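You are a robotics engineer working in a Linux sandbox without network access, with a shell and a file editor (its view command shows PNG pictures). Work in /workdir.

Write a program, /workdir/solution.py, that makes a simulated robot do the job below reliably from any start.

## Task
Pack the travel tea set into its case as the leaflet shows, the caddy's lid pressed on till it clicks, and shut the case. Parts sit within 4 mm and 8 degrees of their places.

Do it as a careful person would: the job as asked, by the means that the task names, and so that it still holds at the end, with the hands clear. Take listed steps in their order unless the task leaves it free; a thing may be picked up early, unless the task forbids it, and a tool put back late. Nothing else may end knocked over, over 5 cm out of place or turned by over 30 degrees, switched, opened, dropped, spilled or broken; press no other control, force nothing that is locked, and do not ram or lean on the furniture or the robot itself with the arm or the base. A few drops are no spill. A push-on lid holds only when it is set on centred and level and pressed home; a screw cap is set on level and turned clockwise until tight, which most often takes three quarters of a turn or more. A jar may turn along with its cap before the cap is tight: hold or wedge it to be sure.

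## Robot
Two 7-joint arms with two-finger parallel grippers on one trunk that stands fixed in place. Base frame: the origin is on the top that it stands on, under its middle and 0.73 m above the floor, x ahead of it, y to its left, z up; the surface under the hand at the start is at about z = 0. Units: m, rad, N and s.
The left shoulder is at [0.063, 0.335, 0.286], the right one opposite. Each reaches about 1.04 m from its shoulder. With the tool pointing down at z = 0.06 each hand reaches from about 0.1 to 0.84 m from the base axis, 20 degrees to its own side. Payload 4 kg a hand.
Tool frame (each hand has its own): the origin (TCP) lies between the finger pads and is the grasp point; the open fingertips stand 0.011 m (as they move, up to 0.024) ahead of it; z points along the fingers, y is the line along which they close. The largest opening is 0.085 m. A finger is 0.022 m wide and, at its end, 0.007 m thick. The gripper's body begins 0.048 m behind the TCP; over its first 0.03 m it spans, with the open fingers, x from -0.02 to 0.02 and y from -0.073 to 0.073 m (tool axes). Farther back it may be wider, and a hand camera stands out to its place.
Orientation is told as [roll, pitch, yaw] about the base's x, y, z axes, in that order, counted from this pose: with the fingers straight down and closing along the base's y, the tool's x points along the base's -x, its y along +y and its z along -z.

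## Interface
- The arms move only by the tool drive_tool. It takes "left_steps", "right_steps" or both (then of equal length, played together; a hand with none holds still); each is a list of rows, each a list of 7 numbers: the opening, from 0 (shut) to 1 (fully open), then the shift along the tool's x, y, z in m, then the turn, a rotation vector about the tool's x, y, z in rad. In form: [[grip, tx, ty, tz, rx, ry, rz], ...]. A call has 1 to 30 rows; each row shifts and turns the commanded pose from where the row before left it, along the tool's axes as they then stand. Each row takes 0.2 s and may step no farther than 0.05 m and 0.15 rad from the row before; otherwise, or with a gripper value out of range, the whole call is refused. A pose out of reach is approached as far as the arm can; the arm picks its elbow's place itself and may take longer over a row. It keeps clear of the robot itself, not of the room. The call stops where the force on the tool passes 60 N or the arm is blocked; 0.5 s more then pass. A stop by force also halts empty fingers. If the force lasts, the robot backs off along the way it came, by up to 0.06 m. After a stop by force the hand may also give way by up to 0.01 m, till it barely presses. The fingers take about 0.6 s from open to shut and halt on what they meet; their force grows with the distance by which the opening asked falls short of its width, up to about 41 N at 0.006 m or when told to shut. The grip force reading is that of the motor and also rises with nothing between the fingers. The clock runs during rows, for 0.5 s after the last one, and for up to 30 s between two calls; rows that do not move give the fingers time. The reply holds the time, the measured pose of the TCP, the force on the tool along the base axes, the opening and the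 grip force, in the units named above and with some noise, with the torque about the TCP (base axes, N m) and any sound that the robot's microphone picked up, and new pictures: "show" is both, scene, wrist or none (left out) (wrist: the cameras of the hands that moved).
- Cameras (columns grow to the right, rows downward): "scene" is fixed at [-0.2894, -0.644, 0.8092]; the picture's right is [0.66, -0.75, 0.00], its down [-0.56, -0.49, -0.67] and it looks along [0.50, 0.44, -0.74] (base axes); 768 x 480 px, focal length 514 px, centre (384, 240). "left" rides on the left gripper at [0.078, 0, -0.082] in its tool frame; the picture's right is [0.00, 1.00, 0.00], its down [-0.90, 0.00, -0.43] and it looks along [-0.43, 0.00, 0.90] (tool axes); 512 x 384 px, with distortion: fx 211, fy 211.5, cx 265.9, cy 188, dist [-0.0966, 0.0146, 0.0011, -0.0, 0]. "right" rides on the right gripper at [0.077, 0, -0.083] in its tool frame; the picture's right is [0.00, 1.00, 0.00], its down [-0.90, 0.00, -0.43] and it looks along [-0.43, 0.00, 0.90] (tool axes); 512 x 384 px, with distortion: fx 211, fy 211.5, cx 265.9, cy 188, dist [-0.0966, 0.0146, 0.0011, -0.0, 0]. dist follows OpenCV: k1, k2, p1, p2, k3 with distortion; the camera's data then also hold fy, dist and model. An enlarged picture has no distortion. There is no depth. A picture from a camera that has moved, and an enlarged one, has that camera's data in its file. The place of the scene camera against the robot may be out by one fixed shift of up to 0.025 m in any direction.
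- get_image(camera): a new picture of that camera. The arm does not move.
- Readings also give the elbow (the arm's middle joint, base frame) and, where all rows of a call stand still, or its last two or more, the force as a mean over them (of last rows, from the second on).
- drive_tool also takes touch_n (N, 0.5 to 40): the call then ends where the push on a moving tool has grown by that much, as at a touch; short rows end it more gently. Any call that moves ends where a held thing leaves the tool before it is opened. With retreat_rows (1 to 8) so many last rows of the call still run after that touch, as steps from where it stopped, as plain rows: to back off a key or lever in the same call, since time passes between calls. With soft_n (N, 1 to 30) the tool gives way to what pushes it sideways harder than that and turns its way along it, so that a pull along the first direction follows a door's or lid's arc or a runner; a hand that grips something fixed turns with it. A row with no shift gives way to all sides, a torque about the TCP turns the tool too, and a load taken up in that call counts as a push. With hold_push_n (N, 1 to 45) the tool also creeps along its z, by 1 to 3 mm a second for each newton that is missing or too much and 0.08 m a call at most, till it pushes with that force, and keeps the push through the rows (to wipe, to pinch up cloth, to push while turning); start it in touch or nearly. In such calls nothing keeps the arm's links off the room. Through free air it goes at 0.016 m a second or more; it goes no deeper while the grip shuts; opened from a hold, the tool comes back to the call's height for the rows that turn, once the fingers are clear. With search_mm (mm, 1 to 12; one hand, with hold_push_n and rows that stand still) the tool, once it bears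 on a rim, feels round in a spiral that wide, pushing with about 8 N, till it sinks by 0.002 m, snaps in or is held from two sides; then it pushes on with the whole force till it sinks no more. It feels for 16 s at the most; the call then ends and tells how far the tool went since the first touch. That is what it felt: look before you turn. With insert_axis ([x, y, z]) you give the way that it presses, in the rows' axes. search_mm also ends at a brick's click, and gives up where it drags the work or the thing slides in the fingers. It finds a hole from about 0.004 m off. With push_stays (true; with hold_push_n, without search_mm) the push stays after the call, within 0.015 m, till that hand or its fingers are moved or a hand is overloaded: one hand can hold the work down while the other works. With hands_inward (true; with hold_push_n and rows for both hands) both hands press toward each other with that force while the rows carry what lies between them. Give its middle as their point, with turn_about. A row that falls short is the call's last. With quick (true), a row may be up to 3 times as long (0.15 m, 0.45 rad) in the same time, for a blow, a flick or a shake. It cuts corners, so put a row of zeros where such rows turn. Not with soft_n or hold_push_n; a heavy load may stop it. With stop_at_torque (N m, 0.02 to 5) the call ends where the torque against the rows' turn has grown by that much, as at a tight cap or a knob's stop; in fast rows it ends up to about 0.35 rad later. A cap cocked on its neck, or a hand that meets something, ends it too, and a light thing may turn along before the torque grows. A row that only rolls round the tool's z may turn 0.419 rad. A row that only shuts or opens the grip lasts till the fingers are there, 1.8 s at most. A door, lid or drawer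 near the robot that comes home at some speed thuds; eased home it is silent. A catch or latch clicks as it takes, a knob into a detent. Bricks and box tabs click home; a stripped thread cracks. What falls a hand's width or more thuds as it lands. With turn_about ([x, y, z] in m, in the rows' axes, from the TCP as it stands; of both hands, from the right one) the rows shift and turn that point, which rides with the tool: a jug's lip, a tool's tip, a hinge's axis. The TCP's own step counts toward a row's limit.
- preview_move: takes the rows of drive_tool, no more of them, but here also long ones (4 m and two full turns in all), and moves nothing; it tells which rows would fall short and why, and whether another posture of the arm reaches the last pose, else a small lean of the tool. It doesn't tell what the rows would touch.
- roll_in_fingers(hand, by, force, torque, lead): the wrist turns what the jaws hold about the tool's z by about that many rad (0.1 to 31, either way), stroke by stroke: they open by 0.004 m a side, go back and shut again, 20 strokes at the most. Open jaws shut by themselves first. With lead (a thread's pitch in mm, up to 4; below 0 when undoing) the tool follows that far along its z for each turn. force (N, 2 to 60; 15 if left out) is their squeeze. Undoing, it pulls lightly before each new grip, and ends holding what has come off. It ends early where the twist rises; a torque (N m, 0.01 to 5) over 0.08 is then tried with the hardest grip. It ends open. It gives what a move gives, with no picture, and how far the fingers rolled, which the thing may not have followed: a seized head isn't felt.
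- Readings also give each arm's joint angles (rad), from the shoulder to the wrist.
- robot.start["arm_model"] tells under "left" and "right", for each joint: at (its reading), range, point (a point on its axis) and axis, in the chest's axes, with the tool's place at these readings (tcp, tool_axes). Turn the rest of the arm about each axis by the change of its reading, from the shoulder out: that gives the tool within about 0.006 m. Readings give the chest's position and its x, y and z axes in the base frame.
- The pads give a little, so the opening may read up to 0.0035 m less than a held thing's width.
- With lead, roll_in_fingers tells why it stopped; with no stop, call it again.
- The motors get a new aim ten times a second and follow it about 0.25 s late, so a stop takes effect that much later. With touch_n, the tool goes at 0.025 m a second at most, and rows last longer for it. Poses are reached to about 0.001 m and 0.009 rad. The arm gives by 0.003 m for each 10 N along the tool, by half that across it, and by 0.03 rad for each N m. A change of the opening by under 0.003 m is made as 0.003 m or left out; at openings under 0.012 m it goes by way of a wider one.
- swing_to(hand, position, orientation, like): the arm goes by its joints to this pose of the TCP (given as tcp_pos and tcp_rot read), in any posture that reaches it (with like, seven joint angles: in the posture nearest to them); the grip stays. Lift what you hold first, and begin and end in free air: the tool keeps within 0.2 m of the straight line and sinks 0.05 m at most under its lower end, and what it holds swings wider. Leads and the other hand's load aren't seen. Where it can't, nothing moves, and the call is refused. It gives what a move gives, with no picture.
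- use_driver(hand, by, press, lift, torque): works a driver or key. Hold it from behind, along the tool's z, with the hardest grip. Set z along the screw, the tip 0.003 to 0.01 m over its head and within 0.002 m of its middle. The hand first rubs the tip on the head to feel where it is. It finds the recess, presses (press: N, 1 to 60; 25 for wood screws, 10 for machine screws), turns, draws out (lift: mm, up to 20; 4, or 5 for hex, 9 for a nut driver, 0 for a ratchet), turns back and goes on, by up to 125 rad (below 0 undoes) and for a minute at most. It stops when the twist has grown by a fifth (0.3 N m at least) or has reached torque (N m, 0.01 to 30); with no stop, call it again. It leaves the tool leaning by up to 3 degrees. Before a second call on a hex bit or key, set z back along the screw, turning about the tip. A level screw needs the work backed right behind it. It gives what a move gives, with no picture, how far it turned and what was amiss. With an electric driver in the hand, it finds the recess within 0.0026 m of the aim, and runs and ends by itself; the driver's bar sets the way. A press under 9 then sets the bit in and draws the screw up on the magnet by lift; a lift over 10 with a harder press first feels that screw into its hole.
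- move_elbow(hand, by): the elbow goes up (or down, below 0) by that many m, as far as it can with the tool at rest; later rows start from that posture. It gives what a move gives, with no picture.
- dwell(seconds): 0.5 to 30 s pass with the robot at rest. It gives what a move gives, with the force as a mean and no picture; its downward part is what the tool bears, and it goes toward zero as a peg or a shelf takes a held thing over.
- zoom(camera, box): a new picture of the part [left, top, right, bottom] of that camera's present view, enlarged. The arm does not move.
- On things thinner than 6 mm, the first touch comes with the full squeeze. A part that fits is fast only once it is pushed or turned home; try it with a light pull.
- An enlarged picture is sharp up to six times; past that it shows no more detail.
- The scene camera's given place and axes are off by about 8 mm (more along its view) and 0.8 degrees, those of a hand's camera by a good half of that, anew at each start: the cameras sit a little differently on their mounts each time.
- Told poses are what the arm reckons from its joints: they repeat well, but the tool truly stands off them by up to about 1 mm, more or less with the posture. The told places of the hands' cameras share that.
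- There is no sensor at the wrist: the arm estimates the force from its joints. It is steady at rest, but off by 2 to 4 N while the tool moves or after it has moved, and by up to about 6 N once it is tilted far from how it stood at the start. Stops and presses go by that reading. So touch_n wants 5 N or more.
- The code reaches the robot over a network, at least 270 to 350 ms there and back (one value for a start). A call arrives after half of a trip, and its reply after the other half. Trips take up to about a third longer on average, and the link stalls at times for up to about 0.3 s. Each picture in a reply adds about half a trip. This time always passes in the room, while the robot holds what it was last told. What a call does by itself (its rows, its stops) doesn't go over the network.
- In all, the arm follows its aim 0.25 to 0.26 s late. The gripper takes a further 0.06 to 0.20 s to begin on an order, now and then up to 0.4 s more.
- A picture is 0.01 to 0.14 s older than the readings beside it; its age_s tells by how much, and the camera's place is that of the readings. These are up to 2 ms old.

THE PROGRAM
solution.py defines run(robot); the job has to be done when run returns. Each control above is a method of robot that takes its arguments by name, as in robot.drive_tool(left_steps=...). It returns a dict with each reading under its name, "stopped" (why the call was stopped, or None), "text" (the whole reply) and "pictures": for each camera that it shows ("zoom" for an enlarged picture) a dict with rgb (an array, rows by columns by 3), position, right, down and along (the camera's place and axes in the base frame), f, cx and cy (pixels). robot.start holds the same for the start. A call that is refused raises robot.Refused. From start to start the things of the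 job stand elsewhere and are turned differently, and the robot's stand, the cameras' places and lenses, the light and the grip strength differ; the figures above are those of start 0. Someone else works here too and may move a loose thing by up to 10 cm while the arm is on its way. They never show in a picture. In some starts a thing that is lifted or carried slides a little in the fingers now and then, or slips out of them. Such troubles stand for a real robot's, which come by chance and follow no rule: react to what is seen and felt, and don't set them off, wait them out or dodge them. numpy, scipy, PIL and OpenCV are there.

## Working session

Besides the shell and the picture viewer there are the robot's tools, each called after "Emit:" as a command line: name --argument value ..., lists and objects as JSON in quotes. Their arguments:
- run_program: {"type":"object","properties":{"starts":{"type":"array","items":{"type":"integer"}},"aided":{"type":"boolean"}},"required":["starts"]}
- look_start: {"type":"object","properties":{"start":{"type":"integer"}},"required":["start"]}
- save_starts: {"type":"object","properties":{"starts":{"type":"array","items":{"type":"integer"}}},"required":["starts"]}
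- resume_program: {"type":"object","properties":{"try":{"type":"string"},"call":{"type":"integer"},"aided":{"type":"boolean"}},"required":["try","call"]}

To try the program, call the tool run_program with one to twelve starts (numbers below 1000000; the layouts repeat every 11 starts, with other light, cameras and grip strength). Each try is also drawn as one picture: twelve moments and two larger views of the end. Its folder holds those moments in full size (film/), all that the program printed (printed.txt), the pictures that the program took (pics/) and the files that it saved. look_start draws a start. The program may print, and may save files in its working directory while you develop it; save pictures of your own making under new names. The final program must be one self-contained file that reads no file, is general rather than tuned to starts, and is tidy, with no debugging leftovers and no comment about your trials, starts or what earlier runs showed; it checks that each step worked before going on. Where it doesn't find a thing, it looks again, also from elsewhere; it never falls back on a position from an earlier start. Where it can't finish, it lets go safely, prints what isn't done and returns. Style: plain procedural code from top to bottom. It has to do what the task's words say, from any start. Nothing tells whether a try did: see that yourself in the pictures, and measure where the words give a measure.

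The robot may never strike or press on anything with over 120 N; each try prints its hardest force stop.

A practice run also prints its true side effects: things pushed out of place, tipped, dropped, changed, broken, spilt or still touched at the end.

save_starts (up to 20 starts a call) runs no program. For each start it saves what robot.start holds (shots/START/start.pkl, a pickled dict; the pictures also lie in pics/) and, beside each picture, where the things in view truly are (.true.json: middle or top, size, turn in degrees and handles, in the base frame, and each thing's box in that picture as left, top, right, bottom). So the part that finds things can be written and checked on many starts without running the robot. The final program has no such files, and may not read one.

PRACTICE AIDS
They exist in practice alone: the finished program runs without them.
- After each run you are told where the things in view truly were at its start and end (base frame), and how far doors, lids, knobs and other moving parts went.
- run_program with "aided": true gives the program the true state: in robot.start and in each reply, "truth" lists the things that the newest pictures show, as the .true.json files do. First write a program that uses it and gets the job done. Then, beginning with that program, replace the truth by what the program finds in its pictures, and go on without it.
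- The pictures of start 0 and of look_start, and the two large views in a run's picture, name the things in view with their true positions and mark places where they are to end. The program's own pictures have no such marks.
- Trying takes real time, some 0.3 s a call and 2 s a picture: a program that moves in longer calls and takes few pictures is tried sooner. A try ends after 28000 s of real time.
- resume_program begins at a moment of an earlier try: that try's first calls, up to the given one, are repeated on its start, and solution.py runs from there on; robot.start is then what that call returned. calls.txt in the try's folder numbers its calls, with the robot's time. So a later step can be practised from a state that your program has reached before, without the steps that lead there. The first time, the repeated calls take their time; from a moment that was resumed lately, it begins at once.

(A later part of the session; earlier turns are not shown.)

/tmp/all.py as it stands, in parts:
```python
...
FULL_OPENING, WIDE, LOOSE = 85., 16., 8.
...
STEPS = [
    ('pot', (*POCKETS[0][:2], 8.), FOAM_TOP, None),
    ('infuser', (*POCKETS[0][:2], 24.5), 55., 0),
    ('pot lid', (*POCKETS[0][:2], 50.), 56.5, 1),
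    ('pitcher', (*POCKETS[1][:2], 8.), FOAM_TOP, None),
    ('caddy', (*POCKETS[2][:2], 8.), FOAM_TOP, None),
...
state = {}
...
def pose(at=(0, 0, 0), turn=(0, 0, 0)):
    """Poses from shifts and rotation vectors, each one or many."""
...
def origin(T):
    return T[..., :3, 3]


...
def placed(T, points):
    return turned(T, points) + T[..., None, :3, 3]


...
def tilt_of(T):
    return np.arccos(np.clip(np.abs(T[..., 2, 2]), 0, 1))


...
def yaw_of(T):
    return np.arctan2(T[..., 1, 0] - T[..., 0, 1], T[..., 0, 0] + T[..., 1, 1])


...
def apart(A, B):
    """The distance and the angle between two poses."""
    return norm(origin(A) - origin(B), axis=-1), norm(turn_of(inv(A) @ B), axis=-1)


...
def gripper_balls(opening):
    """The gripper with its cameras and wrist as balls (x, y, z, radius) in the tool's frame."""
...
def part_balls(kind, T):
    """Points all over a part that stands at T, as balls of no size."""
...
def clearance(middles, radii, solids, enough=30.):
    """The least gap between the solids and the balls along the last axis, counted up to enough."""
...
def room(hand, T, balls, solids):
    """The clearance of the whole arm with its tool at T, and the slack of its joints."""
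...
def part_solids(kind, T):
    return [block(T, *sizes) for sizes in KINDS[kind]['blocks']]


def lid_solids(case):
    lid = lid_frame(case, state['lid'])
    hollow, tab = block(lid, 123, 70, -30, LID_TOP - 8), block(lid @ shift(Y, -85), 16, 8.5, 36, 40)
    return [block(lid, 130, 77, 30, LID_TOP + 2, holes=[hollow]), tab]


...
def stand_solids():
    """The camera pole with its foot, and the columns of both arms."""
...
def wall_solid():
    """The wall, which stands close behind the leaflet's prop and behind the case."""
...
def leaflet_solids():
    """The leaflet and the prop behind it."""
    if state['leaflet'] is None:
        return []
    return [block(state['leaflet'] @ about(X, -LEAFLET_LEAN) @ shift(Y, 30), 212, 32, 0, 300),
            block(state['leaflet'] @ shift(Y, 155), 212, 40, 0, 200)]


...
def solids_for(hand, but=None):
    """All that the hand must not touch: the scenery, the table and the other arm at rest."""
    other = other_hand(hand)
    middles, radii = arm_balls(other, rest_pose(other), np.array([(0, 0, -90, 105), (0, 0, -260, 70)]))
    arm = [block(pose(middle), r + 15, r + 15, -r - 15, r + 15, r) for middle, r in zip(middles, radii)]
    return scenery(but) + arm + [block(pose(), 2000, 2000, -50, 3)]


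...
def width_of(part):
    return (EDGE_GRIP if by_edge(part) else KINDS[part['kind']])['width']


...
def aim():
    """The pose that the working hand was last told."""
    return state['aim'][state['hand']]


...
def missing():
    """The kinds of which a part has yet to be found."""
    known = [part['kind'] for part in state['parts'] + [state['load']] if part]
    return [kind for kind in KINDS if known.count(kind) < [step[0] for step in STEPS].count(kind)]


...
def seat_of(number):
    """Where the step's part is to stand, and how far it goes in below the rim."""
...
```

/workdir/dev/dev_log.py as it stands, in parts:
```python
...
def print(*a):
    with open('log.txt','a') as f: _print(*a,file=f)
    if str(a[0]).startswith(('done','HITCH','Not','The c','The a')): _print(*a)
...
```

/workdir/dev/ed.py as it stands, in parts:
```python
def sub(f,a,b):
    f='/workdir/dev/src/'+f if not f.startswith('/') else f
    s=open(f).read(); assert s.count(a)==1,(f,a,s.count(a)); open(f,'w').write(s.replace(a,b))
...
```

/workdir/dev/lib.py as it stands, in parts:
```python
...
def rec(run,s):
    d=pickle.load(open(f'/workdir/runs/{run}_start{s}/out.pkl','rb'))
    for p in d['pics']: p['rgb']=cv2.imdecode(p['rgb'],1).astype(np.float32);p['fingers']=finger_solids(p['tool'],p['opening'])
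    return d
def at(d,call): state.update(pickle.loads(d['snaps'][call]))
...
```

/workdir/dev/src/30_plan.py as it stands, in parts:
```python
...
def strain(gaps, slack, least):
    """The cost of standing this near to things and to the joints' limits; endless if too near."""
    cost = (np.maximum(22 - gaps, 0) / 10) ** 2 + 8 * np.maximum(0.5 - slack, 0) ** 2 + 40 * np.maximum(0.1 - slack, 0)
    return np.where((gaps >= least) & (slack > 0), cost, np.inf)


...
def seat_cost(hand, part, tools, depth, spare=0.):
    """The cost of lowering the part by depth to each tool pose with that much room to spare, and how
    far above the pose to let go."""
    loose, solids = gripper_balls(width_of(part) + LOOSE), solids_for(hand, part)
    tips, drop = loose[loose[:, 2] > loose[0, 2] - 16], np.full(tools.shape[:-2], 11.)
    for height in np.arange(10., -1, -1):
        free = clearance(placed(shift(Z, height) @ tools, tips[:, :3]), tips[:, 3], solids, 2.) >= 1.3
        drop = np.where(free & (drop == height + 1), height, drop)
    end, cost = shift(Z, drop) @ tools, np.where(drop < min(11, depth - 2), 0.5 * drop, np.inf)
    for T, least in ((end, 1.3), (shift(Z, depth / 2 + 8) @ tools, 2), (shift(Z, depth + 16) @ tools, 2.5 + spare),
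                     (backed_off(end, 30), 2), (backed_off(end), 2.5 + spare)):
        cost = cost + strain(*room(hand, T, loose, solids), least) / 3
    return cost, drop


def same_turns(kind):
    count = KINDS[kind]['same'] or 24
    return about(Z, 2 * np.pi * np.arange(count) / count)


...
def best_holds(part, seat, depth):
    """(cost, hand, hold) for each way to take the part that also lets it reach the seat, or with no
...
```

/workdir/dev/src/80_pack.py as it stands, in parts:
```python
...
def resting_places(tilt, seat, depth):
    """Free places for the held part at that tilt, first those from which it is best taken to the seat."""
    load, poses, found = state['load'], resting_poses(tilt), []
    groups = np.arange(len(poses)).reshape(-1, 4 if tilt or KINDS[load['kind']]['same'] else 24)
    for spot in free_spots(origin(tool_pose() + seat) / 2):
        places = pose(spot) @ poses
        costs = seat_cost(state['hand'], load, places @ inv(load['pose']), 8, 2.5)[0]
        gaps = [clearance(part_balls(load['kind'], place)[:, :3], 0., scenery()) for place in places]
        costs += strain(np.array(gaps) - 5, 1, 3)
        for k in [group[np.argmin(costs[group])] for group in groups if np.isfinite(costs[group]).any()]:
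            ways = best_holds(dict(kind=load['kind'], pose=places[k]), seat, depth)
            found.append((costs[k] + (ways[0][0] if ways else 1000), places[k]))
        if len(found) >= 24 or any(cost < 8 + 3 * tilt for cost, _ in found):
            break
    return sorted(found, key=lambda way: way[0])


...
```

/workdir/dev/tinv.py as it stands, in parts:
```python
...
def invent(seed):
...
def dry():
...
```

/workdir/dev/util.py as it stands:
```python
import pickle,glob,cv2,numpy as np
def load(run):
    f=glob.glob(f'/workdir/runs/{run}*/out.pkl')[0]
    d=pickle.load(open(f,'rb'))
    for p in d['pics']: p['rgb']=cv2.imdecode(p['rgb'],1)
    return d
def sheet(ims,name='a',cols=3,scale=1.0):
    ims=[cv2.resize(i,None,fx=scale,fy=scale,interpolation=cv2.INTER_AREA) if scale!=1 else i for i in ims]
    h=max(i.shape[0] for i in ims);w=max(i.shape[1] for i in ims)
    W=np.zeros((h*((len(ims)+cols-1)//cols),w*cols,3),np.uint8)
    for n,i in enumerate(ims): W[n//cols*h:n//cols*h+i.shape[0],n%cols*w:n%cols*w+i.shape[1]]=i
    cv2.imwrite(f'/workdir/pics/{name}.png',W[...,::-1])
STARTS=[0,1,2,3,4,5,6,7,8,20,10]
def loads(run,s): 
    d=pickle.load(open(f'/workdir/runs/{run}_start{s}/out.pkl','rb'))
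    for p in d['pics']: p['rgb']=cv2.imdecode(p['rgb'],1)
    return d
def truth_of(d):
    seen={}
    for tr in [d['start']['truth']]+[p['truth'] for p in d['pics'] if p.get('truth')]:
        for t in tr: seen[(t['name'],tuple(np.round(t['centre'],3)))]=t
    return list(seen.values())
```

```bash
cd /workdir/dev; cat src/85_shut.py; cat src/10_basics.py
```

```text
# ---------------------------------------------------------------- shutting the case

def measure_lid(angles):
    """Finds the lid's angle, near one of those given, in a new picture."""
    picture = look(np.vstack([around('lid', lid_frame(state['case'], angle), 15) for angle in angles]))

    def tried(angle):
        def place(numbers, _):
            case = state['case'] @ pose((*numbers[1:3], 0), numbers[3] * Z)
            return inv(camera(picture)) @ lid_frame(case, angle + numbers[0])

        solids = scenery('lid') + [block(lid_frame(state['case'], angle), 120, 67, 42, 72)]
        numbers, score, shown = adjust('lid', [picture], place, (0.03, 3, 3, 0.01), solids, (10, 5, 2, 1.5))
        note('lid', 'lid', [picture], camera(picture) @ place(numbers, 0), lid_frame(state['case'], angle), score, shown)  # dev
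        return score * min(shown / 0.6, 1), angle + numbers[0]

    score, angle = max(map(tried, angles))
    if score < 0.55:
        state['astray'] = True
        raise RuntimeError("the case's lid is not where it was")
    state['lid'] = max(angle, 0)


def lead_lid(tools):
    """Pinches the tab from where the hand stands backed off, and leads the lid down; if it is blocked, up again."""
    path = between(tools, 5., 0.05)
    glide(backed_off(tools[0], 25))
    done = not glide(tools[0], 4., touch_n=8) and abs(set_grip(0) - 32) < 4
    if done and drive(path[1:], touch_n=25):
        reached = np.argmin(apart(path, aim())[0])
        done = reached > len(path) - 4
        if not done:
            drive(path[reached::-1], touch_n=25)
    print('SWUNG', done, reading('wrist_force'), reading('opening'), state['sounds'].split())  # dev
    set_grip(44)
    glide(backed_off(aim(), 25), 5.)
    glide(shift(Z, 20) @ backed_off(aim(), 45))
    if not done:
        raise RuntimeError('the lid could not be led down by its tab')


def lower_lid():
    """Looks the packed parts over once more and lowers the case's lid onto its catch."""
    ways = lid_swings()
    if ways:
        take_hand(ways[0][1])
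    survey_case()
    for number in set(state['packed']) - {step[3] for step in STEPS}:
        check_seated(number)
    set_grip(44)
    for tools in [tools for _, hand, tools in lid_swings() if hand == state['hand']][:6]:
        if travel(backed_off(tools[0])):
            print('SWING', state['hand'], len(tools))  # dev
            measure_lid([state['lid']])
            state['sounds'] = ''
            lead_lid(tools)
            state['lid'] = LID_ON_CATCH
            return
    raise RuntimeError("there is no way to the lid's tab")


def latch_lid():
    """Presses the lowered lid home and looks whether it stays so."""
    view_case()
    measure_lid([LID_ON_CATCH / 2, LID_OPEN])
    print('LID', np.degrees(state['lid']))  # dev
    if state['lid'] > 0.1:
        raise RuntimeError('the lid is not down')
    if not clicked():
        press(origin(lid_frame(state['case'], state['lid']) @ pose((0, -66, LID_TOP))))
        view_case()
        measure_lid([LID_ON_CATCH / 2])
        print('LID', np.degrees(state['lid']))  # dev
    state['shut'] = state['lid'] < (1 if clicked() else 0.3) * LID_ON_CATCH
    if not state['shut']:
        state['sounds'] = ''
        raise RuntimeError("the lid's catch has not taken")


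# ---------------------------------------------------------------- the job

def next_move():
    """Does whatever is due next: finding things, a step of the leaflet, or shutting the case."""
    due = [number for number in range(len(STEPS)) if number not in state['packed']]
    lid_step = [step[0] for step in STEPS].index('caddy lid')
    if state['unrested']:
        rise_to_rest()
    elif state['cramped']:
        unwind()
    elif state['astray']:
        find_landmarks()
    elif len(state['calibrated']) < len(SIDE):
        calibrate(other_hand(state['hand']) if state['hand'] in state['calibrated'] else state['hand'])
    elif state['load']:
        deliver(due[0])
    elif missing():
        find_on_host(due[0])
        search()
    elif lid_step not in due and not state['packed'][lid_step].get('pressed'):
        press_caddy_lid(lid_step)
    elif due:
        fetch(due[0])
    elif state['lid'] > 0.2:
        lower_lid()
    else:
        latch_lid()


def attempt(move):
    """Makes the move. Returns False, saying what went amiss, if it is broken off."""
    try:
        move()
    except Exception as hitch:
        print('Hitch:', hitch)
        print('HITCH #%d' % _calls[0], hitch if isinstance(hitch, RuntimeError) else __import__('traceback').format_exc())  # dev
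        return False
    return True


def withdraw():
    """Puts down what is still held and takes the working arm out of the way."""
    if state['load']:
        attempt(lambda: set_aside(len(state['packed'])))
    if state['load']:
        set_down(shift(Z, -aim()[2, 3]) @ aim())
    park()


def run(robot):
    begin(robot)
    done, patience = 0, PATIENCE
    while not state['shut'] and patience > 0:
        if attempt(next_move):
            patience -= 1
        else:
            state['hitches'], patience = state['hitches'] + 1, patience - 4
        if len(state['packed']) > done:
            done, state['hitches'], patience = len(state['packed']), 0, PATIENCE
    attempt(withdraw)
    if state['shut']:
        print('The tea set is packed and the case is shut.')
    else:
        left = [STEPS[number][0] for number in range(len(STEPS)) if number not in state['packed']]
        print('Not done:', ', '.join([f'pack the {kind}' for kind in left] + ['shut the case']))
"""Packs the travel tea set into its case as the leaflet shows, and shuts the case.

Lengths are in mm and angles in rad; a pose is a 4 x 4 matrix. A part's origin is the middle of
its foot, with the spout toward -x. The case's origin is the middle of its floor, with the hinge
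toward +y. Things are found by fitting their edges to pictures from the hand cameras.
"""
from functools import lru_cache
from itertools import product

import cv2
import numpy as np
from numpy.lib.stride_tricks import sliding_window_view
from numpy.linalg import inv, norm
from scipy.ndimage import gaussian_filter1d, minimum_filter1d
from scipy.sparse import csr_matrix
from scipy.sparse.csgraph import dijkstra
from scipy.spatial.transform import Rotation

X, Y, Z = np.eye(3)
FINGERS_DOWN = np.diag([-1., 1., -1., 1.])
SIDE = {'left': 1, 'right': -1}
FULL_OPENING, WIDE, LOOSE = 85., 16., 8.
BOARD_TOP = 8.
LID_OPEN, LID_ON_CATCH = np.radians([108, 2.5])
LID_TOP = 82.
LEAFLET_LEAN = np.radians(27)
WALL_AT_LEAST = 630.
PATIENCE = 48

# Per part: the width that the fingers meet; how many turns leave it the same (0: any); the tilts in
# degrees at which it can be left; the ways to hold it, best first (height, how far the fingertips
# reach past that, shift along x, roll about x); the blocks that hold it, the gripped one first (half
# length, half width, bottom, top, corner radius, shift along x).
KINDS = {
    'pot': dict(width=58., same=1, rests=(0, 25, 50, 75, 95, 180), holds=[(27, 7, 0, 0)],
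                blocks=[(29, 29, 0, 47, 29), (11, 4, 9, 43, 3, 36), (11, 6, 21, 47, 3, -36)]),
    'infuser': dict(width=41., same=0, rests=(0, 25, 83, 105, 180), holds=[(31, 6, 0, 0), (12, 6, 0, 0)],
                    blocks=[(21, 21, 0, 32, 21)]),
    'pot lid': dict(width=14., same=0, rests=(0, 30, 50, 136), holds=[(20, 5.5, 0, 0)],
                    blocks=[(7, 7, 11, 24.5, 7), (21.5, 21.5, 0, 9, 21.5), (13, 13, 0, 12, 13)]),
    'pitcher': dict(width=50., same=1, rests=(0, 90, 180), holds=[(48, 12, 0, 0), (34, 9, 0, 0)],
                    blocks=[(25, 25, 0, 62, 25), (5, 3, 50, 62, 3, -25)]),
    'caddy': dict(width=44., same=0, rests=(0, 90, 180), holds=[(38, 11, 0, 0), (24, 9, 0, 0)],
                  blocks=[(22, 22, 0, 44, 22), (19.3, 19.3, 0, 56, 19.3)]),
    'caddy lid': dict(width=44.4, same=0, rests=(0, 30, 55, 95, 180), blocks=[(22.2, 22.2, 0, 16, 22.2)],
                      holds=[(12, 8, 0, 0), (14, 6, 0, 0), (3, 4, 0, 0)]),
    'cup': dict(width=50., same=0, rests=(0, 25, 73, 105, 180), holds=[(31, 9, 0, 0), (31, 6, 0, 0), (12, 6, 0, 0)],
                blocks=[(25, 25, 0, 32, 25)]),
    'scoop': dict(width=26., same=2, rests=(0,), blocks=[(46, 13, 0, 15, 0)],
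                  holds=[(13, 5, along, roll) for roll in (0, -0.2, 0.2) for along in (0, -25, 25)]),
}

# The pot's lid is taken by its edge when its knob is underneath.
EDGE_GRIP = dict(KINDS['pot lid'], width=43., holds=[(8, 5, 0, 0)], blocks=[(21.5, 21.5, 0, 24.5, 21.5)])

# The foam's round pockets (x, y, radius) and the scoop's slot (x, y, half length, half width).
POCKETS = [(-72.3, 26.4, 29.9), (25.9, 28.5, 25.9), (94., 28.5, 22.9), (-90.3, -41.7, 21.5), (-14.2, -41.7, 21.5)]
SLOT = (72.9, -41.7, 46.9, 13.9)
FOAM_TOP = 26.

# The leaflet's steps: the part, its seat in the case, the height of the rim that it passes on
# its way there, and the earlier step whose part it sits in or on.
STEPS = [
    ('pot', (*POCKETS[0][:2], 8.), FOAM_TOP, None),
    ('infuser', (*POCKETS[0][:2], 24.5), 55., 0),
    ('pot lid', (*POCKETS[0][:2], 50.), 56.5, 1),
    ('pitcher', (*POCKETS[1][:2], 8.), FOAM_TOP, None),
    ('caddy', (*POCKETS[2][:2], 8.), FOAM_TOP, None),
    ('caddy lid', (*POCKETS[2][:2], 52.), 64., 4),
    ('cup', (*POCKETS[3][:2], 8.), FOAM_TOP, None),
    ('cup', (*POCKETS[4][:2], 8.), FOAM_TOP, None),
    ('cup', (*POCKETS[3][:2], 17.3), 40., 6),
    ('cup', (*POCKETS[4][:2], 17.3), 40., 7),
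    ('scoop', (*SLOT[:2], 20.), FOAM_TOP, None),
]

# Parts with sharp edges and little play: the half length of the rim that has to fit, and whether it
# goes over its counterpart (1) or into it (-1).
SNUG = {'caddy lid': (20., 1), 'scoop': (46., -1)}

# What the program knows and holds at present; run() fills it.
state = {}


# ---------------------------------------------------------------- poses

def pose(at=(0, 0, 0), turn=(0, 0, 0)):
    """Poses from shifts and rotation vectors, each one or many."""
    at, turn = np.broadcast_arrays(np.asarray(at, float), np.asarray(turn, float))
    T = np.zeros(at.shape[:-1] + (4, 4))
    T[..., :3, :3] = Rotation.from_rotvec(turn.reshape(-1, 3).copy()).as_matrix().reshape(at.shape + (3,))
    T[..., :3, 3], T[..., 3, 3] = at, 1
    return T


def about(axis, angle):
    return pose(turn=np.multiply.outer(angle, axis))


def shift(axis, length):
    return pose(np.multiply.outer(length, axis))


def origin(T):
    return T[..., :3, 3]


def turn_of(T):
    return Rotation.from_matrix(T[..., :3, :3].reshape(-1, 3, 3)).as_rotvec().reshape(T.shape[:-2] + (3,))


def turned(T, vectors):
    return vectors @ np.swapaxes(T[..., :3, :3], -1, -2)


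def placed(T, points):
    return turned(T, points) + T[..., None, :3, 3]


def dot(a, b):
    return (a * b).sum(-1)


def unit(v):
    return v / (norm(v, axis=-1, keepdims=True) + 1e-12)


def tilt_of(T):
    return np.arccos(np.clip(np.abs(T[..., 2, 2]), 0, 1))


def upset_of(T):
    """How far the z axis is turned from straight up."""
    return np.arccos(np.clip(T[..., 2, 2], -1, 1))


def yaw_of(T):
    return np.arctan2(T[..., 1, 0] - T[..., 0, 1], T[..., 0, 0] + T[..., 1, 1])


def levelled(T):
    """The pose set flat on the table."""
    return pose(origin(T) * [1, 1, 0], yaw_of(T) * Z)


def apart(A, B):
    """The distance and the angle between two poses."""
    return norm(origin(A) - origin(B), axis=-1), norm(turn_of(inv(A) @ B), axis=-1)


def every(*values):
    """All combinations of the values, as one flat array for each."""
    return [grid.ravel() for grid in np.meshgrid(*values, indexing='ij')]


def between(poses, step=4., angle=0.03):
    """Closely spaced poses on straight lines through the given ones."""
    path = [poses[0]]
    for A, B in zip(poses[:-1], poses[1:]):
        distance, turn = apart(A, B)
        share = np.linspace(0, 1, int(max(distance / step, turn / angle)) + 2)[1:]
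        path.extend(shift(origin(B) - origin(A), share) @ A @ about(turn_of(inv(A) @ B), share))
```

```bash
cd /workdir/dev; cat t43.py; cat tinv.py; cat lib.py | head -60; ls ../runs | tail -15
```

```text
from lib import *
d=rec('030',121)
for c in range(204,426):
    at(d,c)
    if state['hand']!='right' and c>370: continue
    pit=[p for p in state['parts'] if p['kind']=='pitcher'][0];T=aim();op=state['grip'][state['hand']] or (width_of(state['load']) if state['load'] else 0)
    b=gripper_balls(op);m,r=arm_balls(state['hand'],T,b);g=clearance(m[:,None],r[:,None],part_solids('pitcher',pit['pose']))
    if g.min()<9: print(c,state['hand'],state['load'] and state['load']['kind'],g.min().round(1),b[g.argmin()] if g.argmin()<len(b) else 'arm', origin(inv(T)@pit['pose']@pose((-25,0,62))),origin(inv(T)@pit['pose']@pose((0,0,62))))
sheet([label(plainim(d['pics'][i]),d['pics'][i]['call']) for i in (96,97,100,101)],'a',2)
print([(p['id'],p['call']) for p in d['pics'][88:102]])
# dry planner on invented layouts
from lib import *
_calls=[0]
import lib
lib.tool_pose=aim
def invent(seed):
    r=np.random.default_rng(seed);bx=r.choice([233,283,333]);by=r.choice([110,160,210,260])
    boards=[np.array([bx,by,0.]),np.array([bx,by-610,0.])]
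    state.update(parts=[],packed={},load=None,hand='left',lid=LID_OPEN,aim={h:rest_pose(h) for h in SIDE},case=None,hitches=0,dice=r,stood=[],plain={})
    state['leaflet']=pose((bx+r.uniform(155,190),by+r.uniform(-70,70),0),-np.pi/2*Z+r.normal(0,.04)*Z)
    while True:
        usual=r.random()<0.5
        c=np.array([bx+r.uniform(-50,20),by-330+r.uniform(-50,50),0]) if usual else np.array([r.uniform(200,500),by-305+r.uniform(-150,150),0])
        yaw=r.choice([-90,180,0,90])+r.uniform(-20,20) if usual else r.uniform(-180,180)
        C=pose(c,np.radians(yaw)*Z);pts=placed(C,np.transpose(every(np.linspace(-130,130,9),np.linspace(-77,77,6),[4])))
        lid=placed(lid_frame(C,LID_OPEN),np.transpose(every(np.linspace(-130,130,9),np.linspace(-77,77,6),[30,82])))
        bs=[block(pose(b),115,105,0,8) for b in boards]
        if clearance(pts,0.,bs)>3 and clearance(np.vstack([pts,lid]),0.,stand_solids()+leaflet_solids())>25 and np.vstack([pts,lid])[:,0].max()<bx+380: break
    state['case']=C
    for kind,b in zip(['pot','infuser','pot lid','cup','cup','pitcher','caddy','caddy lid','cup','cup','scoop'],[0]*5+[1]*6):
        for i in range(9999):
            s=boards[b]+r.uniform(-1,1,3)*[130,145,0];s[2]=8*(abs(s[0]-bx)<115 and abs(s[1]-boards[b][1])<105)
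            T=pose(s,r.uniform(0,7)*Z)
            if clearance(part_balls(kind,T)[:,:3],0.,scenery())>20: break
        state['parts'].append(dict(kind=kind,pose=T,packed=False,fallen=False))
    state['stood']=[origin(p['pose']) for p in state['parts']]
    P=CELLS*[1,1,0];g=np.min([gap(P+4*Z,block(pose(b),115,105,-500,500)) for b in boards],0);P[:,2]=8*(g<0)
    state['plain']=dict(enumerate(P[np.abs(g)>36]))
    return c[:2].round(),round(yaw),bx,by
def dry():
    out=[]
    for n,(kind,spot,rim,host) in enumerate(STEPS):
        seat,depth=seat_of(n);loose=[p for p in state['parts'] if p['kind']==kind and not p['packed']]
        for relay in range(3):
            ways=[(*w,p) for p in loose for w in best_holds(p,seat,depth)[:1]]
            if not any(w[0]<14 for w in ways): ways+=[(w[0]+12,w[1],w[2],p,'aside') for p in loose for w in best_holds(p,None,0)[:1]]
            if not ways: out.append(f'{kind}:NOPICK');p=loose[0];break
            c,h,G,p,*aside=min(ways,key=lambda w:w[0]);state['hand']=h
            state['parts']=[q for q in state['parts'] if q is not p];state['load']=dict(kind=kind,pose=inv(G));state['aim'][h]=lifted(p['pose']@G)
            tools=seat@same_turns(kind)@G;sc=seat_cost(h,state['load'],tools,depth)[0]
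            balls=np.vstack([gripper_balls(KINDS[kind]['width']),part_balls(kind,inv(G))])
            done=any(np.isfinite(sc[i]) and route(h,aim(),shift(Z,depth+16)@tools[i],balls,solids_for(h)) is not None for i in np.argsort(sc)[:3])
            pl=[] if done else resting_places(0,seat,depth)
            state['load']=None;state['parts'].append(p);state['aim']={k:rest_pose(k) for k in SIDE}
            if done: break
            if not pl: out.append(f'{kind}:NOPLACE');break
            p['pose']=pl[0][1];out.append(f'{kind}:relay')
        else: out.append(f'{kind}:LOOP')
        p.update(pose=seat,packed=True);state['packed'][n]=p
    w=lid_swings();out.append('LID:NONE' if not w else 'lid %d'%(22-len(w[0][2])))
    return out
if __name__=='__main__':
  for seed in range(int(sys.argv[1]),int(sys.argv[2])):
    info=invent(seed);o=dry();print(seed,*info,' '.join(o),flush=True)
import glob,json,time,sys,pickle
exec(compile(''.join(open(f).read() for f in sorted(glob.glob('/workdir/dev/src/*.py'))),'/tmp/all.py','exec'))
open('/tmp/all.py','w').write(''.join(open(f).read() for f in sorted(glob.glob('/workdir/dev/src/*.py'))))
from util import load,loads,sheet,truth_of,STARTS
np.set_printoptions(precision=2,suppress=True,linewidth=200)
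NAMES={'little clay pot':('pot',23.5),'infuser basket':('infuser',16),'clay pot lid':('pot lid',12.2),'glass tea pitcher':('pitcher',31),'small tea caddy':('caddy',28),'caddy lid':('caddy lid',8),'small clay cup':('cup',16),'bamboo tea scoop':('scoop',7.5)}
MID={k:h for k,h in NAMES.values()}
def conv(p):
    eye=np.eye(4);eye[:3,:3]=np.c_[p['right'],p['down'],p['along']];eye[:3,3]=np.array(p['position'])*1e3
    u,_,v=np.linalg.svd(eye[:3,:3]);eye[:3,:3]=u@v
    T=p['tool'].copy();T[:3,3]*=1e3
    return dict(eye=eye,hand=p['hand'],f=p['f'],centre=np.array([p['cx'],p['cy']]),rgb=p['rgb'].astype(np.float32),fingers=finger_solids(T,p['opening']*1e3),tag=p['tag'],tool=T,truth=p.get('truth'))
def load_truth(tr):
    bs=[t for t in tr if 'board' in t['name']]
    boards=[pose(np.array(t['centre'])*1e3,Z*np.radians(t.get('yaw',0))) for t in bs]
    state.update(parts=[],packed={},load=None,hand='left',lid=LID_OPEN,aim={h:rest_pose(h) for h in SIDE},leaflet=None)
    for t in tr:
        c=np.array(t['centre'])*1e3;yaw=np.radians(t.get('yaw',0))
        if t['name']=='travel tea case': state['case']=pose(c*[1,1,0],Z*yaw)
        elif 'leaflet' in t['name']: state['leaflet']=pose(c*[1,1,0],Z*yaw)@shift(Y,-96.5)
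        elif t['name'] in NAMES:
            k,h=NAMES[t['name']];i=np.argmin([norm(origin(b)-c) for b in boards]);b=boards[i]
            l=origin(inv(b)@pose(c));a=np.argmax(np.abs(l[:2])-np.array(bs[i]['size'][:2])*500);out=b[:3,a]*np.sign(l[a])
            state['parts'].append(dict(kind=k,pose=pose(c,np.cross(Z,out)*np.radians(t.get('tilt',0)))@about(Z,yaw)@shift(Z,-h),packed=False,truth=t))
def draw(kind,p,T,solids=[],s=1,im=None,crop=False):
    if im is None: im=cv2.resize((255*(p['rgb']/255)**0.7).astype(np.uint8),None,fx=s,fy=s,interpolation=cv2.INTER_CUBIC)
    C=inv(camera(p))@T;e,_=shown_edges(kind,p,C,solids)
    if len(e)<3: return im
    a,o,st,px=edge_peaks(p,moved(C,e),1);w,_=agreement(o,st,0.2+0.4*px)
    U=(pixels(p,placed(C,e[:,0]))+0.5)*s-0.5
    for u,ww in zip(U,w): cv2.circle(im,tuple((u*16).astype(int)),14,(0,255,0) if ww>0.5 else (255,0,0),-1,cv2.LINE_AA,4)
    if crop:
        c=(U.min(0)+U.max(0))/2;r=(U.max(0)-U.min(0)).max()*0.58
        im=cv2.warpAffine(im,np.array([[crop/2/r,0,crop/2-c[0]*crop/2/r],[0,crop/2/r,crop/2-c[1]*crop/2/r]]),(crop,crop),flags=cv2.INTER_CUBIC)
    return im
def setup(s,run='008'):
    d=loads(run,s);load_truth(truth_of(d));lens,res=pickle.load(open('/workdir/dev/lens.pkl','rb'))[s]
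    state['lens']=lens;state['case']=res['right'];return d
def part_pics(d,part):
    t=part['truth'];o=[]
    for p in d['pics']:
        if p['tag'].startswith('part '+t['name']):
            c=conv(p);u=pixels(c,placed(inv(camera(c)),np.array([t['centre']])*1e3))[0]
            if norm(u-[256,192])<70: o.append(c)
    return o
def rec(run,s):
    d=pickle.load(open(f'/workdir/runs/{run}_start{s}/out.pkl','rb'))
    for p in d['pics']: p['rgb']=cv2.imdecode(p['rgb'],1).astype(np.float32);p['fingers']=finger_solids(p['tool'],p['opening'])
    return d
def at(d,call): state.update(pickle.loads(d['snaps'][call]))
def plainim(p): return (255*(p['rgb']/255)**0.7).astype(np.uint8)
def label(im,t): cv2.putText(im,str(t),(4,16),0,0.55,(255,255,0),1,cv2.LINE_AA); return im
def show_notes(d,sel,cols=3,s=1,name='a'):
    ims=[]
    for n in d['notes']:
        if sel(n):
            state.update(pickle.loads(n['state']))
            for i in n['pics']: ims.append(label(draw(n['kind'],d['pics'][i],n['T'],[],s),f"{i} {n['what']} {n['kind']} {n['score']:.2f}"))
    sheet(ims,name,cols)
def note(*a): pass
029_start101
029_start104
029_start105
029_start110
030_start111
030_start112
030_start113
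030_start114
030_start115
030_start116
030_start117
030_start118
030_start119
030_start120
030_start121
```

```bash
cd /workdir/dev; export OMP_NUM_THREADS=1; cp -r src src_030; cat ed.py; cat > t44.py <<'E'
from lib import *
# the knuckles' room at each seat, for the holds that run 030 chose and for the best ones now
import sys
for s in map(int,sys.argv[1:]):
    d=rec('030',s);seen=set();out=[]
    for c in sorted(d['snaps']) if isinstance(d['snaps'],dict) else range(len(d['snaps'])):
        at(d,c)
        if not state.get('load') or state['case'] is None: continue
        n=min(k for k in range(len(STEPS)) if k not in state['packed'])
        if n in seen or state['load']['kind']!=STEPS[n][0]: continue
        seat,depth=seat_of(n)
        if apart(aim()@state['load']['pose'],seat)[0]<depth:
            seen.add(n);b=gripper_balls(width_of(state['load'])+LOOSE);b=b[b[:,3]>7]
            T=pose(origin(seat)-origin(aim()@state['load']['pose']))@aim()
            out.append('%s %.0f/%.0f'%(STEPS[n][0],clearance(placed(T,b[:,:3]),b[:,3],solids_for(state['hand'])),np.degrees(tilt_of(T))))
    print(s,' | '.join(out))
E
python t44.py 111 112 113 114 115 116 117 118 119 120 121
```

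```text
def sub(f,a,b):
    f='/workdir/dev/src/'+f if not f.startswith('/') else f
    s=open(f).read(); assert s.count(a)==1,(f,a,s.count(a)); open(f,'w').write(s.replace(a,b))
def cut(f,a,b,new):
    f='/workdir/dev/src/'+f if not f.startswith('/') else f
    s=open(f).read(); assert s.count(a)==1,(f,a,s.count(a)); i=s.index(a); j=s.index(b,i+1) if b else len(s); open(f,'w').write(s[:i]+new+s[j:])
111 
112 
113 infuser 30/1
114 
115 
116 
117 
118 
119 
120 caddy 11/8
121 scoop 2/40 | pitcher 11/0
```

```bash
cd /workdir/dev; export OMP_NUM_THREADS=1; cat > t44.py <<'E'
from lib import *
# the knuckles' room at each seat, for the holds that run 030 chose and for the best ones now
import sys
for s in map(int,sys.argv[1:]):
    d=rec('030',s);res={}
    for c in sorted(d['snaps']) if isinstance(d['snaps'],dict) else range(len(d['snaps'])):
        at(d,c)
        if not state.get('load') or state['case'] is None: continue
        n=min(k for k in range(len(STEPS)) if k not in state['packed'])
        if state['load']['kind']!=STEPS[n][0]: continue
        seat,depth=seat_of(n)
        if apart(aim()@state['load']['pose'],seat)[0]<depth+20:
            b=gripper_balls(width_of(state['load'])+LOOSE);b=b[b[:,3]>7]
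            T=pose(origin(seat)-origin(aim()@state['load']['pose']))@aim()
            res[n]='%s %.0f/%.0f'%(STEPS[n][0],clearance(placed(T,b[:,:3]),b[:,3],solids_for(state['hand'])),np.degrees(tilt_of(T)))
    print(s,' | '.join(res.values()))
E
python t44.py 111 112 113 114 115 116 117 118 119 120 121
```

```text
111 pot 3/8 | infuser 18/0 | pot lid 24/8 | pitcher 19/24 | caddy 12/32 | caddy lid 21/15 | cup 30/0 | cup 19/8 | cup 30/40 | cup 11/47 | scoop 12/11
112 pot 4/0 | infuser 30/0 | pot lid 25/7 | pitcher 12/0 | caddy 14/5 | caddy lid 21/15 | cup 30/0 | cup 22/17 | cup 30/32 | cup 16/40 | scoop 7/4
113 pot 3/8 | infuser 16/12 | pot lid 30/1 | pitcher 13/24 | caddy 10/8 | caddy lid 10/40 | cup 16/8 | cup 13/16 | cup 27/8 | cup 13/16 | scoop 6/36
114 pot 3/0 | infuser 23/0 | pot lid 30/1 | pitcher 11/8 | caddy 11/8 | caddy lid 26/3 | cup 30/8 | cup 19/1 | cup 25/8 | cup 20/16 | scoop 5/36
115 pot 2/9 | infuser 26/0 | pot lid 15/0 | pitcher 10/8 | caddy 10/24 | caddy lid 17/33 | cup 29/2 | cup 19/8 | cup 29/16 | cup 22/24 | scoop 10/19
116 pot 6/8 | infuser 30/23 | pot lid 30/1 | pitcher 30/32 | caddy 13/24 | caddy lid 19/26 | cup 29/0 | cup 19/1 | cup 27/32 | cup 27/39 | scoop 13/20
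117 pot 4/0 | infuser 17/0 | pot lid 29/8 | pitcher 12/1 | caddy 15/8 | caddy lid 23/15 | cup 30/1 | cup 26/16 | cup 30/8 | cup 20/32 | scoop 13/12
118 pot 3/0 | infuser 17/1 | pot lid 24/1 | pitcher 21/23 | caddy 15/0 | caddy lid 21/14 | cup 23/1 | cup 14/8 | cup 27/7 | cup 24/24 | scoop 11/6
119 pot 3/8 | infuser 20/2 | pot lid 30/8 | pitcher 11/1 | caddy 11/8 | caddy lid 12/10 | cup 29/1 | cup 10/8 | cup 28/16 | cup 21/16 | scoop 12/17
120 pot 3/0 | infuser 17/0 | pot lid 30/0 | pitcher 10/1 | caddy 11/8 | caddy lid 29/8 | cup 20/8 | cup 12/16 | cup 27/8 | cup 17/16 | scoop 2/36
121 pot 3/1 | infuser 17/0 | pot lid 30/1 | pitcher 10/0 | caddy 5/40 | caddy lid 5/23 | cup 26/8 | cup 25/24 | cup 20/16 | cup 12/23 | scoop 2/40
```

```bash
cd /workdir/dev; export OMP_NUM_THREADS=1; python - <<'E'
from ed import *
sub('30_plan.py',"""        cost = cost + strain(*room(hand, T, loose, solids), least) / 3
    return cost, drop
""","""        cost = cost + strain(*room(hand, T, loose, solids), least) / 3
    knuckles = loose[loose[:, 3] > 7]
    packed = [solid for other in state['packed'].values() for solid in part_solids(other['kind'], other['pose'])]
    return cost + 0.6 * (8 - clearance(placed(end, knuckles[:, :3]), knuckles[:, 3], packed, 8.)), drop
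""")
E
cat > t45.py <<'E'
from lib import *
import lib
lib.tool_pose=aim
for s in map(int,sys.argv[1:]):
    d=rec('030',s);res={}
    for c in sorted(d['snaps']) if isinstance(d['snaps'],dict) else range(len(d['snaps'])):
        at(d,c)
        if len(state['packed'])==10 and not state['load'] and not missing(): break
    seat,depth=seat_of(10);p=[q for q in state['parts'] if q['kind']=='scoop'][0]
    w=best_holds(p,seat,depth);o=[]
    for cost,h,G in w[:4]:
        tools=seat@same_turns('scoop')@G;load=dict(kind='scoop',pose=inv(G));sc,dr=seat_cost(h,load,tools,depth);T=tools[np.argmin(sc)]
        b=gripper_balls(26+LOOSE);b=b[b[:,3]>7]
        o.append('%s %.1f gap %.0f lean %.0f'%(h,cost,clearance(placed(T,b[:,:3]),b[:,3],solids_for(h,p)),np.degrees(tilt_of(T))))
    print(s,' | '.join(o), '| aside', round(best_holds(p,None,0)[0][0]+12,1))
E
python t45.py 111 112 113 114 115 116 117 118 119 120 121
```

```text
111 right 3.2 gap 13 lean 16 | right 3.8 gap 11 lean 24 | right 5.0 gap 7 lean 32 | right 6.8 gap 11 lean 8 | aside 13.3
112 right 10.6 gap 7 lean 32 | right 13.3 gap 0 lean 40 | right 15.6 gap 2 lean 40 | aside 18.2
113 right 11.8 gap 2 lean 40 | right 12.9 gap 0 lean 40 | aside 13.3
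114 right 7.7 gap 7 lean 32 | right 10.3 gap 6 lean 32 | right 11.0 gap 6 lean 40 | right 11.8 gap 1 lean 40 | aside 13.7
115 right 3.3 gap 14 lean 16 | right 3.9 gap 10 lean 24 | right 5.7 gap 7 lean 32 | right 6.2 gap 11 lean 8 | aside 13.4
116 right 10.3 gap 10 lean 24 | aside 19.8
117 right 3.0 gap 10 lean 8 | right 3.1 gap 13 lean 16 | right 3.8 gap 11 lean 24 | right 4.4 gap 10 lean 8 | aside 13.3
118 right 3.7 gap 9 lean 0 | right 3.7 gap 9 lean 0 | right 3.7 gap 11 lean 8 | right 4.2 gap 14 lean 16 | aside 13.7
119 right 4.3 gap 14 lean 16 | right 4.8 gap 11 lean 24 | right 6.1 gap 7 lean 32 | right 7.7 gap 12 lean 8 | aside 14.2
120 right 9.7 gap 5 lean 32 | right 10.9 gap 5 lean 40 | right 11.7 gap 2 lean 32 | right 12.1 gap 14 lean 48 | aside 14.2
121  | aside 19.1
```

```bash
cd /workdir/dev; export OMP_NUM_THREADS=1; python - <<'E'
from ed import *
sub('80_pack.py',"""            ways = best_holds(dict(kind=load['kind'], pose=places[k]), seat, depth)
            found.append((costs[k] + (ways[0][0] if ways else 1000), places[k]))
""","""            part = dict(kind=load['kind'], pose=places[k])
            ways = best_holds(part, seat, depth) or [(way[0] + 40,) for way in best_holds(part, None, 0)]
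            found.append((costs[k] + (ways[0][0] if ways else 1000), places[k]))
""")
E
nproc; for i in 0 1 2 3; do (timeout 560 python tinv.py $((i*20)) $((i*20+20)) > /tmp/tinv_$i.txt 2>&1 &) ; done; sleep 420; cat /tmp/tinv_?.txt | wc -l; cat /tmp/tinv_?.txt | grep -E 'NO|LOOP|Error'; cat /tmp/tinv_?.txt | grep -o '[a-z ]*:relay' | sed 's/^ *//' | sort | uniq -c; grep -n 'FETCH scoop\|ASIDE' ../runs/030_start121/log.txt
```

```text
1
80
29 [ 284. -231.] -109 333 110 scoop:NOPICK lid 0
31 [291. -18.] 174 283 260 scoop:NOPICK lid 0
70 [ 337. -233.] -179 283 160 scoop:NOPICK lid 0
79 [ 250. -114.] 195 233 260 pitcher:relay scoop:NOPICK lid 0
      4 pitcher:relay
      1 pot:relay
      2 scoop:relay
52:ASIDE 5.5 [ 315.81 -427.05    8.21] 0.0 7.780539480033435
124:FETCH scoop right 19.1 25 16
128:ASIDE 8.7 [ 315.36 -426.81    8.6 ] 0.0 17.009985268982554
130:FETCH scoop right 8.2 40 40
```

```bash
cd /workdir/dev; export OMP_NUM_THREADS=1; cat > t46.py <<'E'
from tinv import *
for s in (29,31,70,79):
    info=invent(s);p=state['parts'][-1]
    print(s,info,origin(p['pose']),np.degrees(yaw_of(p['pose'])).round(),'wall',wall_solid()[4][0]-150,'first',len(best_holds(p,None,0)))
    o=dry();print(o)
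    print(' case frame',origin(inv(state['case'])@p['pose']))
    for name,sol in (('stand',stand_solids()),('lid',lid_solids(state['case'])),('leaflet',leaflet_solids())):
        invent(s);p=state['parts'][-1]
        print('  ',name,clearance(part_balls('scoop',p['pose'])[:,:3],0.,sol,200.))
E
python t46.py; ls -la /tmp/*inv* /tmp/ti* 2>/dev/null | head -20
```

```text
29 (array([ 284., -231.]), -109, np.int64(333), np.int64(110)) [ 212.22 -404.11    0.  ] -175.0 wall 727.7212804500007 first 0
['scoop:NOPICK', 'lid 0']
 case frame [ 72.9 -41.7  20. ]
   stand 70.76621058523656
   lid 61.72851769307997
   leaflet 200.0
31 (array([291., -18.]), 174, np.int64(283), np.int64(260)) [ 328.62 -234.74    0.  ] -159.0 wall 662.3687391826571 first 0
['scoop:NOPICK', 'lid 0']
 case frame [ 72.9 -41.7  20. ]
   stand 185.89689685689112
   lid 46.95804160346327
   leaflet 200.0
70 (array([ 337., -233.]), -179, np.int64(283), np.int64(160)) [ 412.06 -401.14    0.  ] -6.0 wall 685.3332047819201 first 0
['scoop:NOPICK', 'lid 0']
 case frame [ 72.9 -41.7  20. ]
   stand 200.0
   lid 20.20348174428858
   leaflet 200.0
79 (array([ 250., -114.]), 195, np.int64(233), np.int64(260)) [ 197.54 -333.1     8.  ] 27.0 wall 612.5067912382281 first 0
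['pitcher:relay', 'scoop:NOPICK', 'lid 0']
 case frame [ 72.9 -41.7  20. ]
   stand 38.51743244134872
   lid 40.835951492985885
   leaflet 200.0
-rw-r--r-- 1 agent agent 681 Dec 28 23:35 /tmp/tinv_0.txt
-rw-r--r-- 1 agent agent 681 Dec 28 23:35 /tmp/tinv_0.txt
-rw-r--r-- 1 agent agent 732 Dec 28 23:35 /tmp/tinv_1.txt
-rw-r--r-- 1 agent agent 732 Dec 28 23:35 /tmp/tinv_1.txt
-rw-r--r-- 1 agent agent 676 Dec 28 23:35 /tmp/tinv_2.txt
-rw-r--r-- 1 agent agent 676 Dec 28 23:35 /tmp/tinv_2.txt
-rw-r--r-- 1 agent agent 766 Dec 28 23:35 /tmp/tinv_3.txt
-rw-r--r-- 1 agent agent 766 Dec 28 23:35 /tmp/tinv_3.txt
```

```bash
cd /workdir/dev; export OMP_NUM_THREADS=1; cat > t47.py <<'E'
from lib import *
import lib
lib.tool_pose=aim
for s in range(111,122):
    d=rec('030',s)
    for c in sorted(d['snaps']) if isinstance(d['snaps'],dict) else range(len(d['snaps'])):
        at(d,c)
        if len(state['parts'])==11: break
    p=[q for q in state['parts'] if q['kind']=='scoop'][0];C=state['case']
    print(s%11,'case',origin(C)[:2].round(),np.degrees(yaw_of(C)).round(),'scoop',origin(p['pose']).round(),np.degrees(yaw_of(p['pose'])).round(),
      'lid gap',clearance(part_balls('scoop',p['pose'])[:,:3],0.,lid_solids(C),300.).round(),
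      'least of all',min((clearance(part_balls(q['kind'],q['pose'])[:,:3],0.,lid_solids(C),300.).round(),q['kind']) for q in state['parts']))
E
python t47.py
```

```text
1 case [ 236. -112.] 177.0 scoop [ 232. -442.   10.] 171.0 lid gap 170.0 least of all (np.float64(2.0), 'cup')
2 case [ 309. -123.] -163.0 scoop [ 203. -427.    4.] 70.0 lid gap 91.0 least of all (np.float64(17.0), 'cup')
3 case [ 265. -237.] -88.0 scoop [ 289. -616.    5.] 96.0 lid gap 212.0 least of all (np.float64(40.0), 'cup')
4 case [ 290. -235.] -87.0 scoop [ 212. -599.    3.] 109.0 lid gap 253.0 least of all (np.float64(33.0), 'pitcher')
5 case [ 252. -170.] -179.0 scoop [ 212. -519.    9.] 14.0 lid gap 182.0 least of all (np.float64(90.0), 'cup')
6 case [ 277. -190.] 172.0 scoop [ 175. -460.    9.] 17.0 lid gap 111.0 least of all (np.float64(8.0), 'pitcher')
7 case [ 320. -122.] -168.0 scoop [ 271. -496.    8.] 88.0 lid gap 167.0 least of all (np.float64(24.0), 'cup')
8 case [ 471. -329.] 110.0 scoop [ 118. -677.    3.] 148.0 lid gap 287.0 least of all (np.float64(26.0), 'pitcher')
9 case [ 283. -136.] -92.0 scoop [ 268. -490.    7.] 88.0 lid gap 190.0 least of all (np.float64(38.0), 'pitcher')
10 case [ 282. -237.] -82.0 scoop [ 206. -583.    6.] 52.0 lid gap 239.0 least of all (np.float64(59.0), 'pot')
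0 case [ 215. -223.] -89.0 scoop [ 104. -552.    3.] 69.0 lid gap 230.0 least of all (np.float64(43.0), 'pot')
```

```bash
cd /workdir/dev; ./final.sh; awk 'length>120' ../solution.py | head; grep -n "dev\|print" ../solution.py; cp ../solution.py final_031.py
```

```text
2173 lines
unused top set()
2033:        print("The caddy's lid looks home after the hardest press, but no click was heard.")
2144:        print('Hitch:', hitch)
2170:        print('The tea set is packed and the case is shut.')
2173:        print('Not done:', ', '.join([f'pack the {kind}' for kind in left] + ['shut the case']))
```

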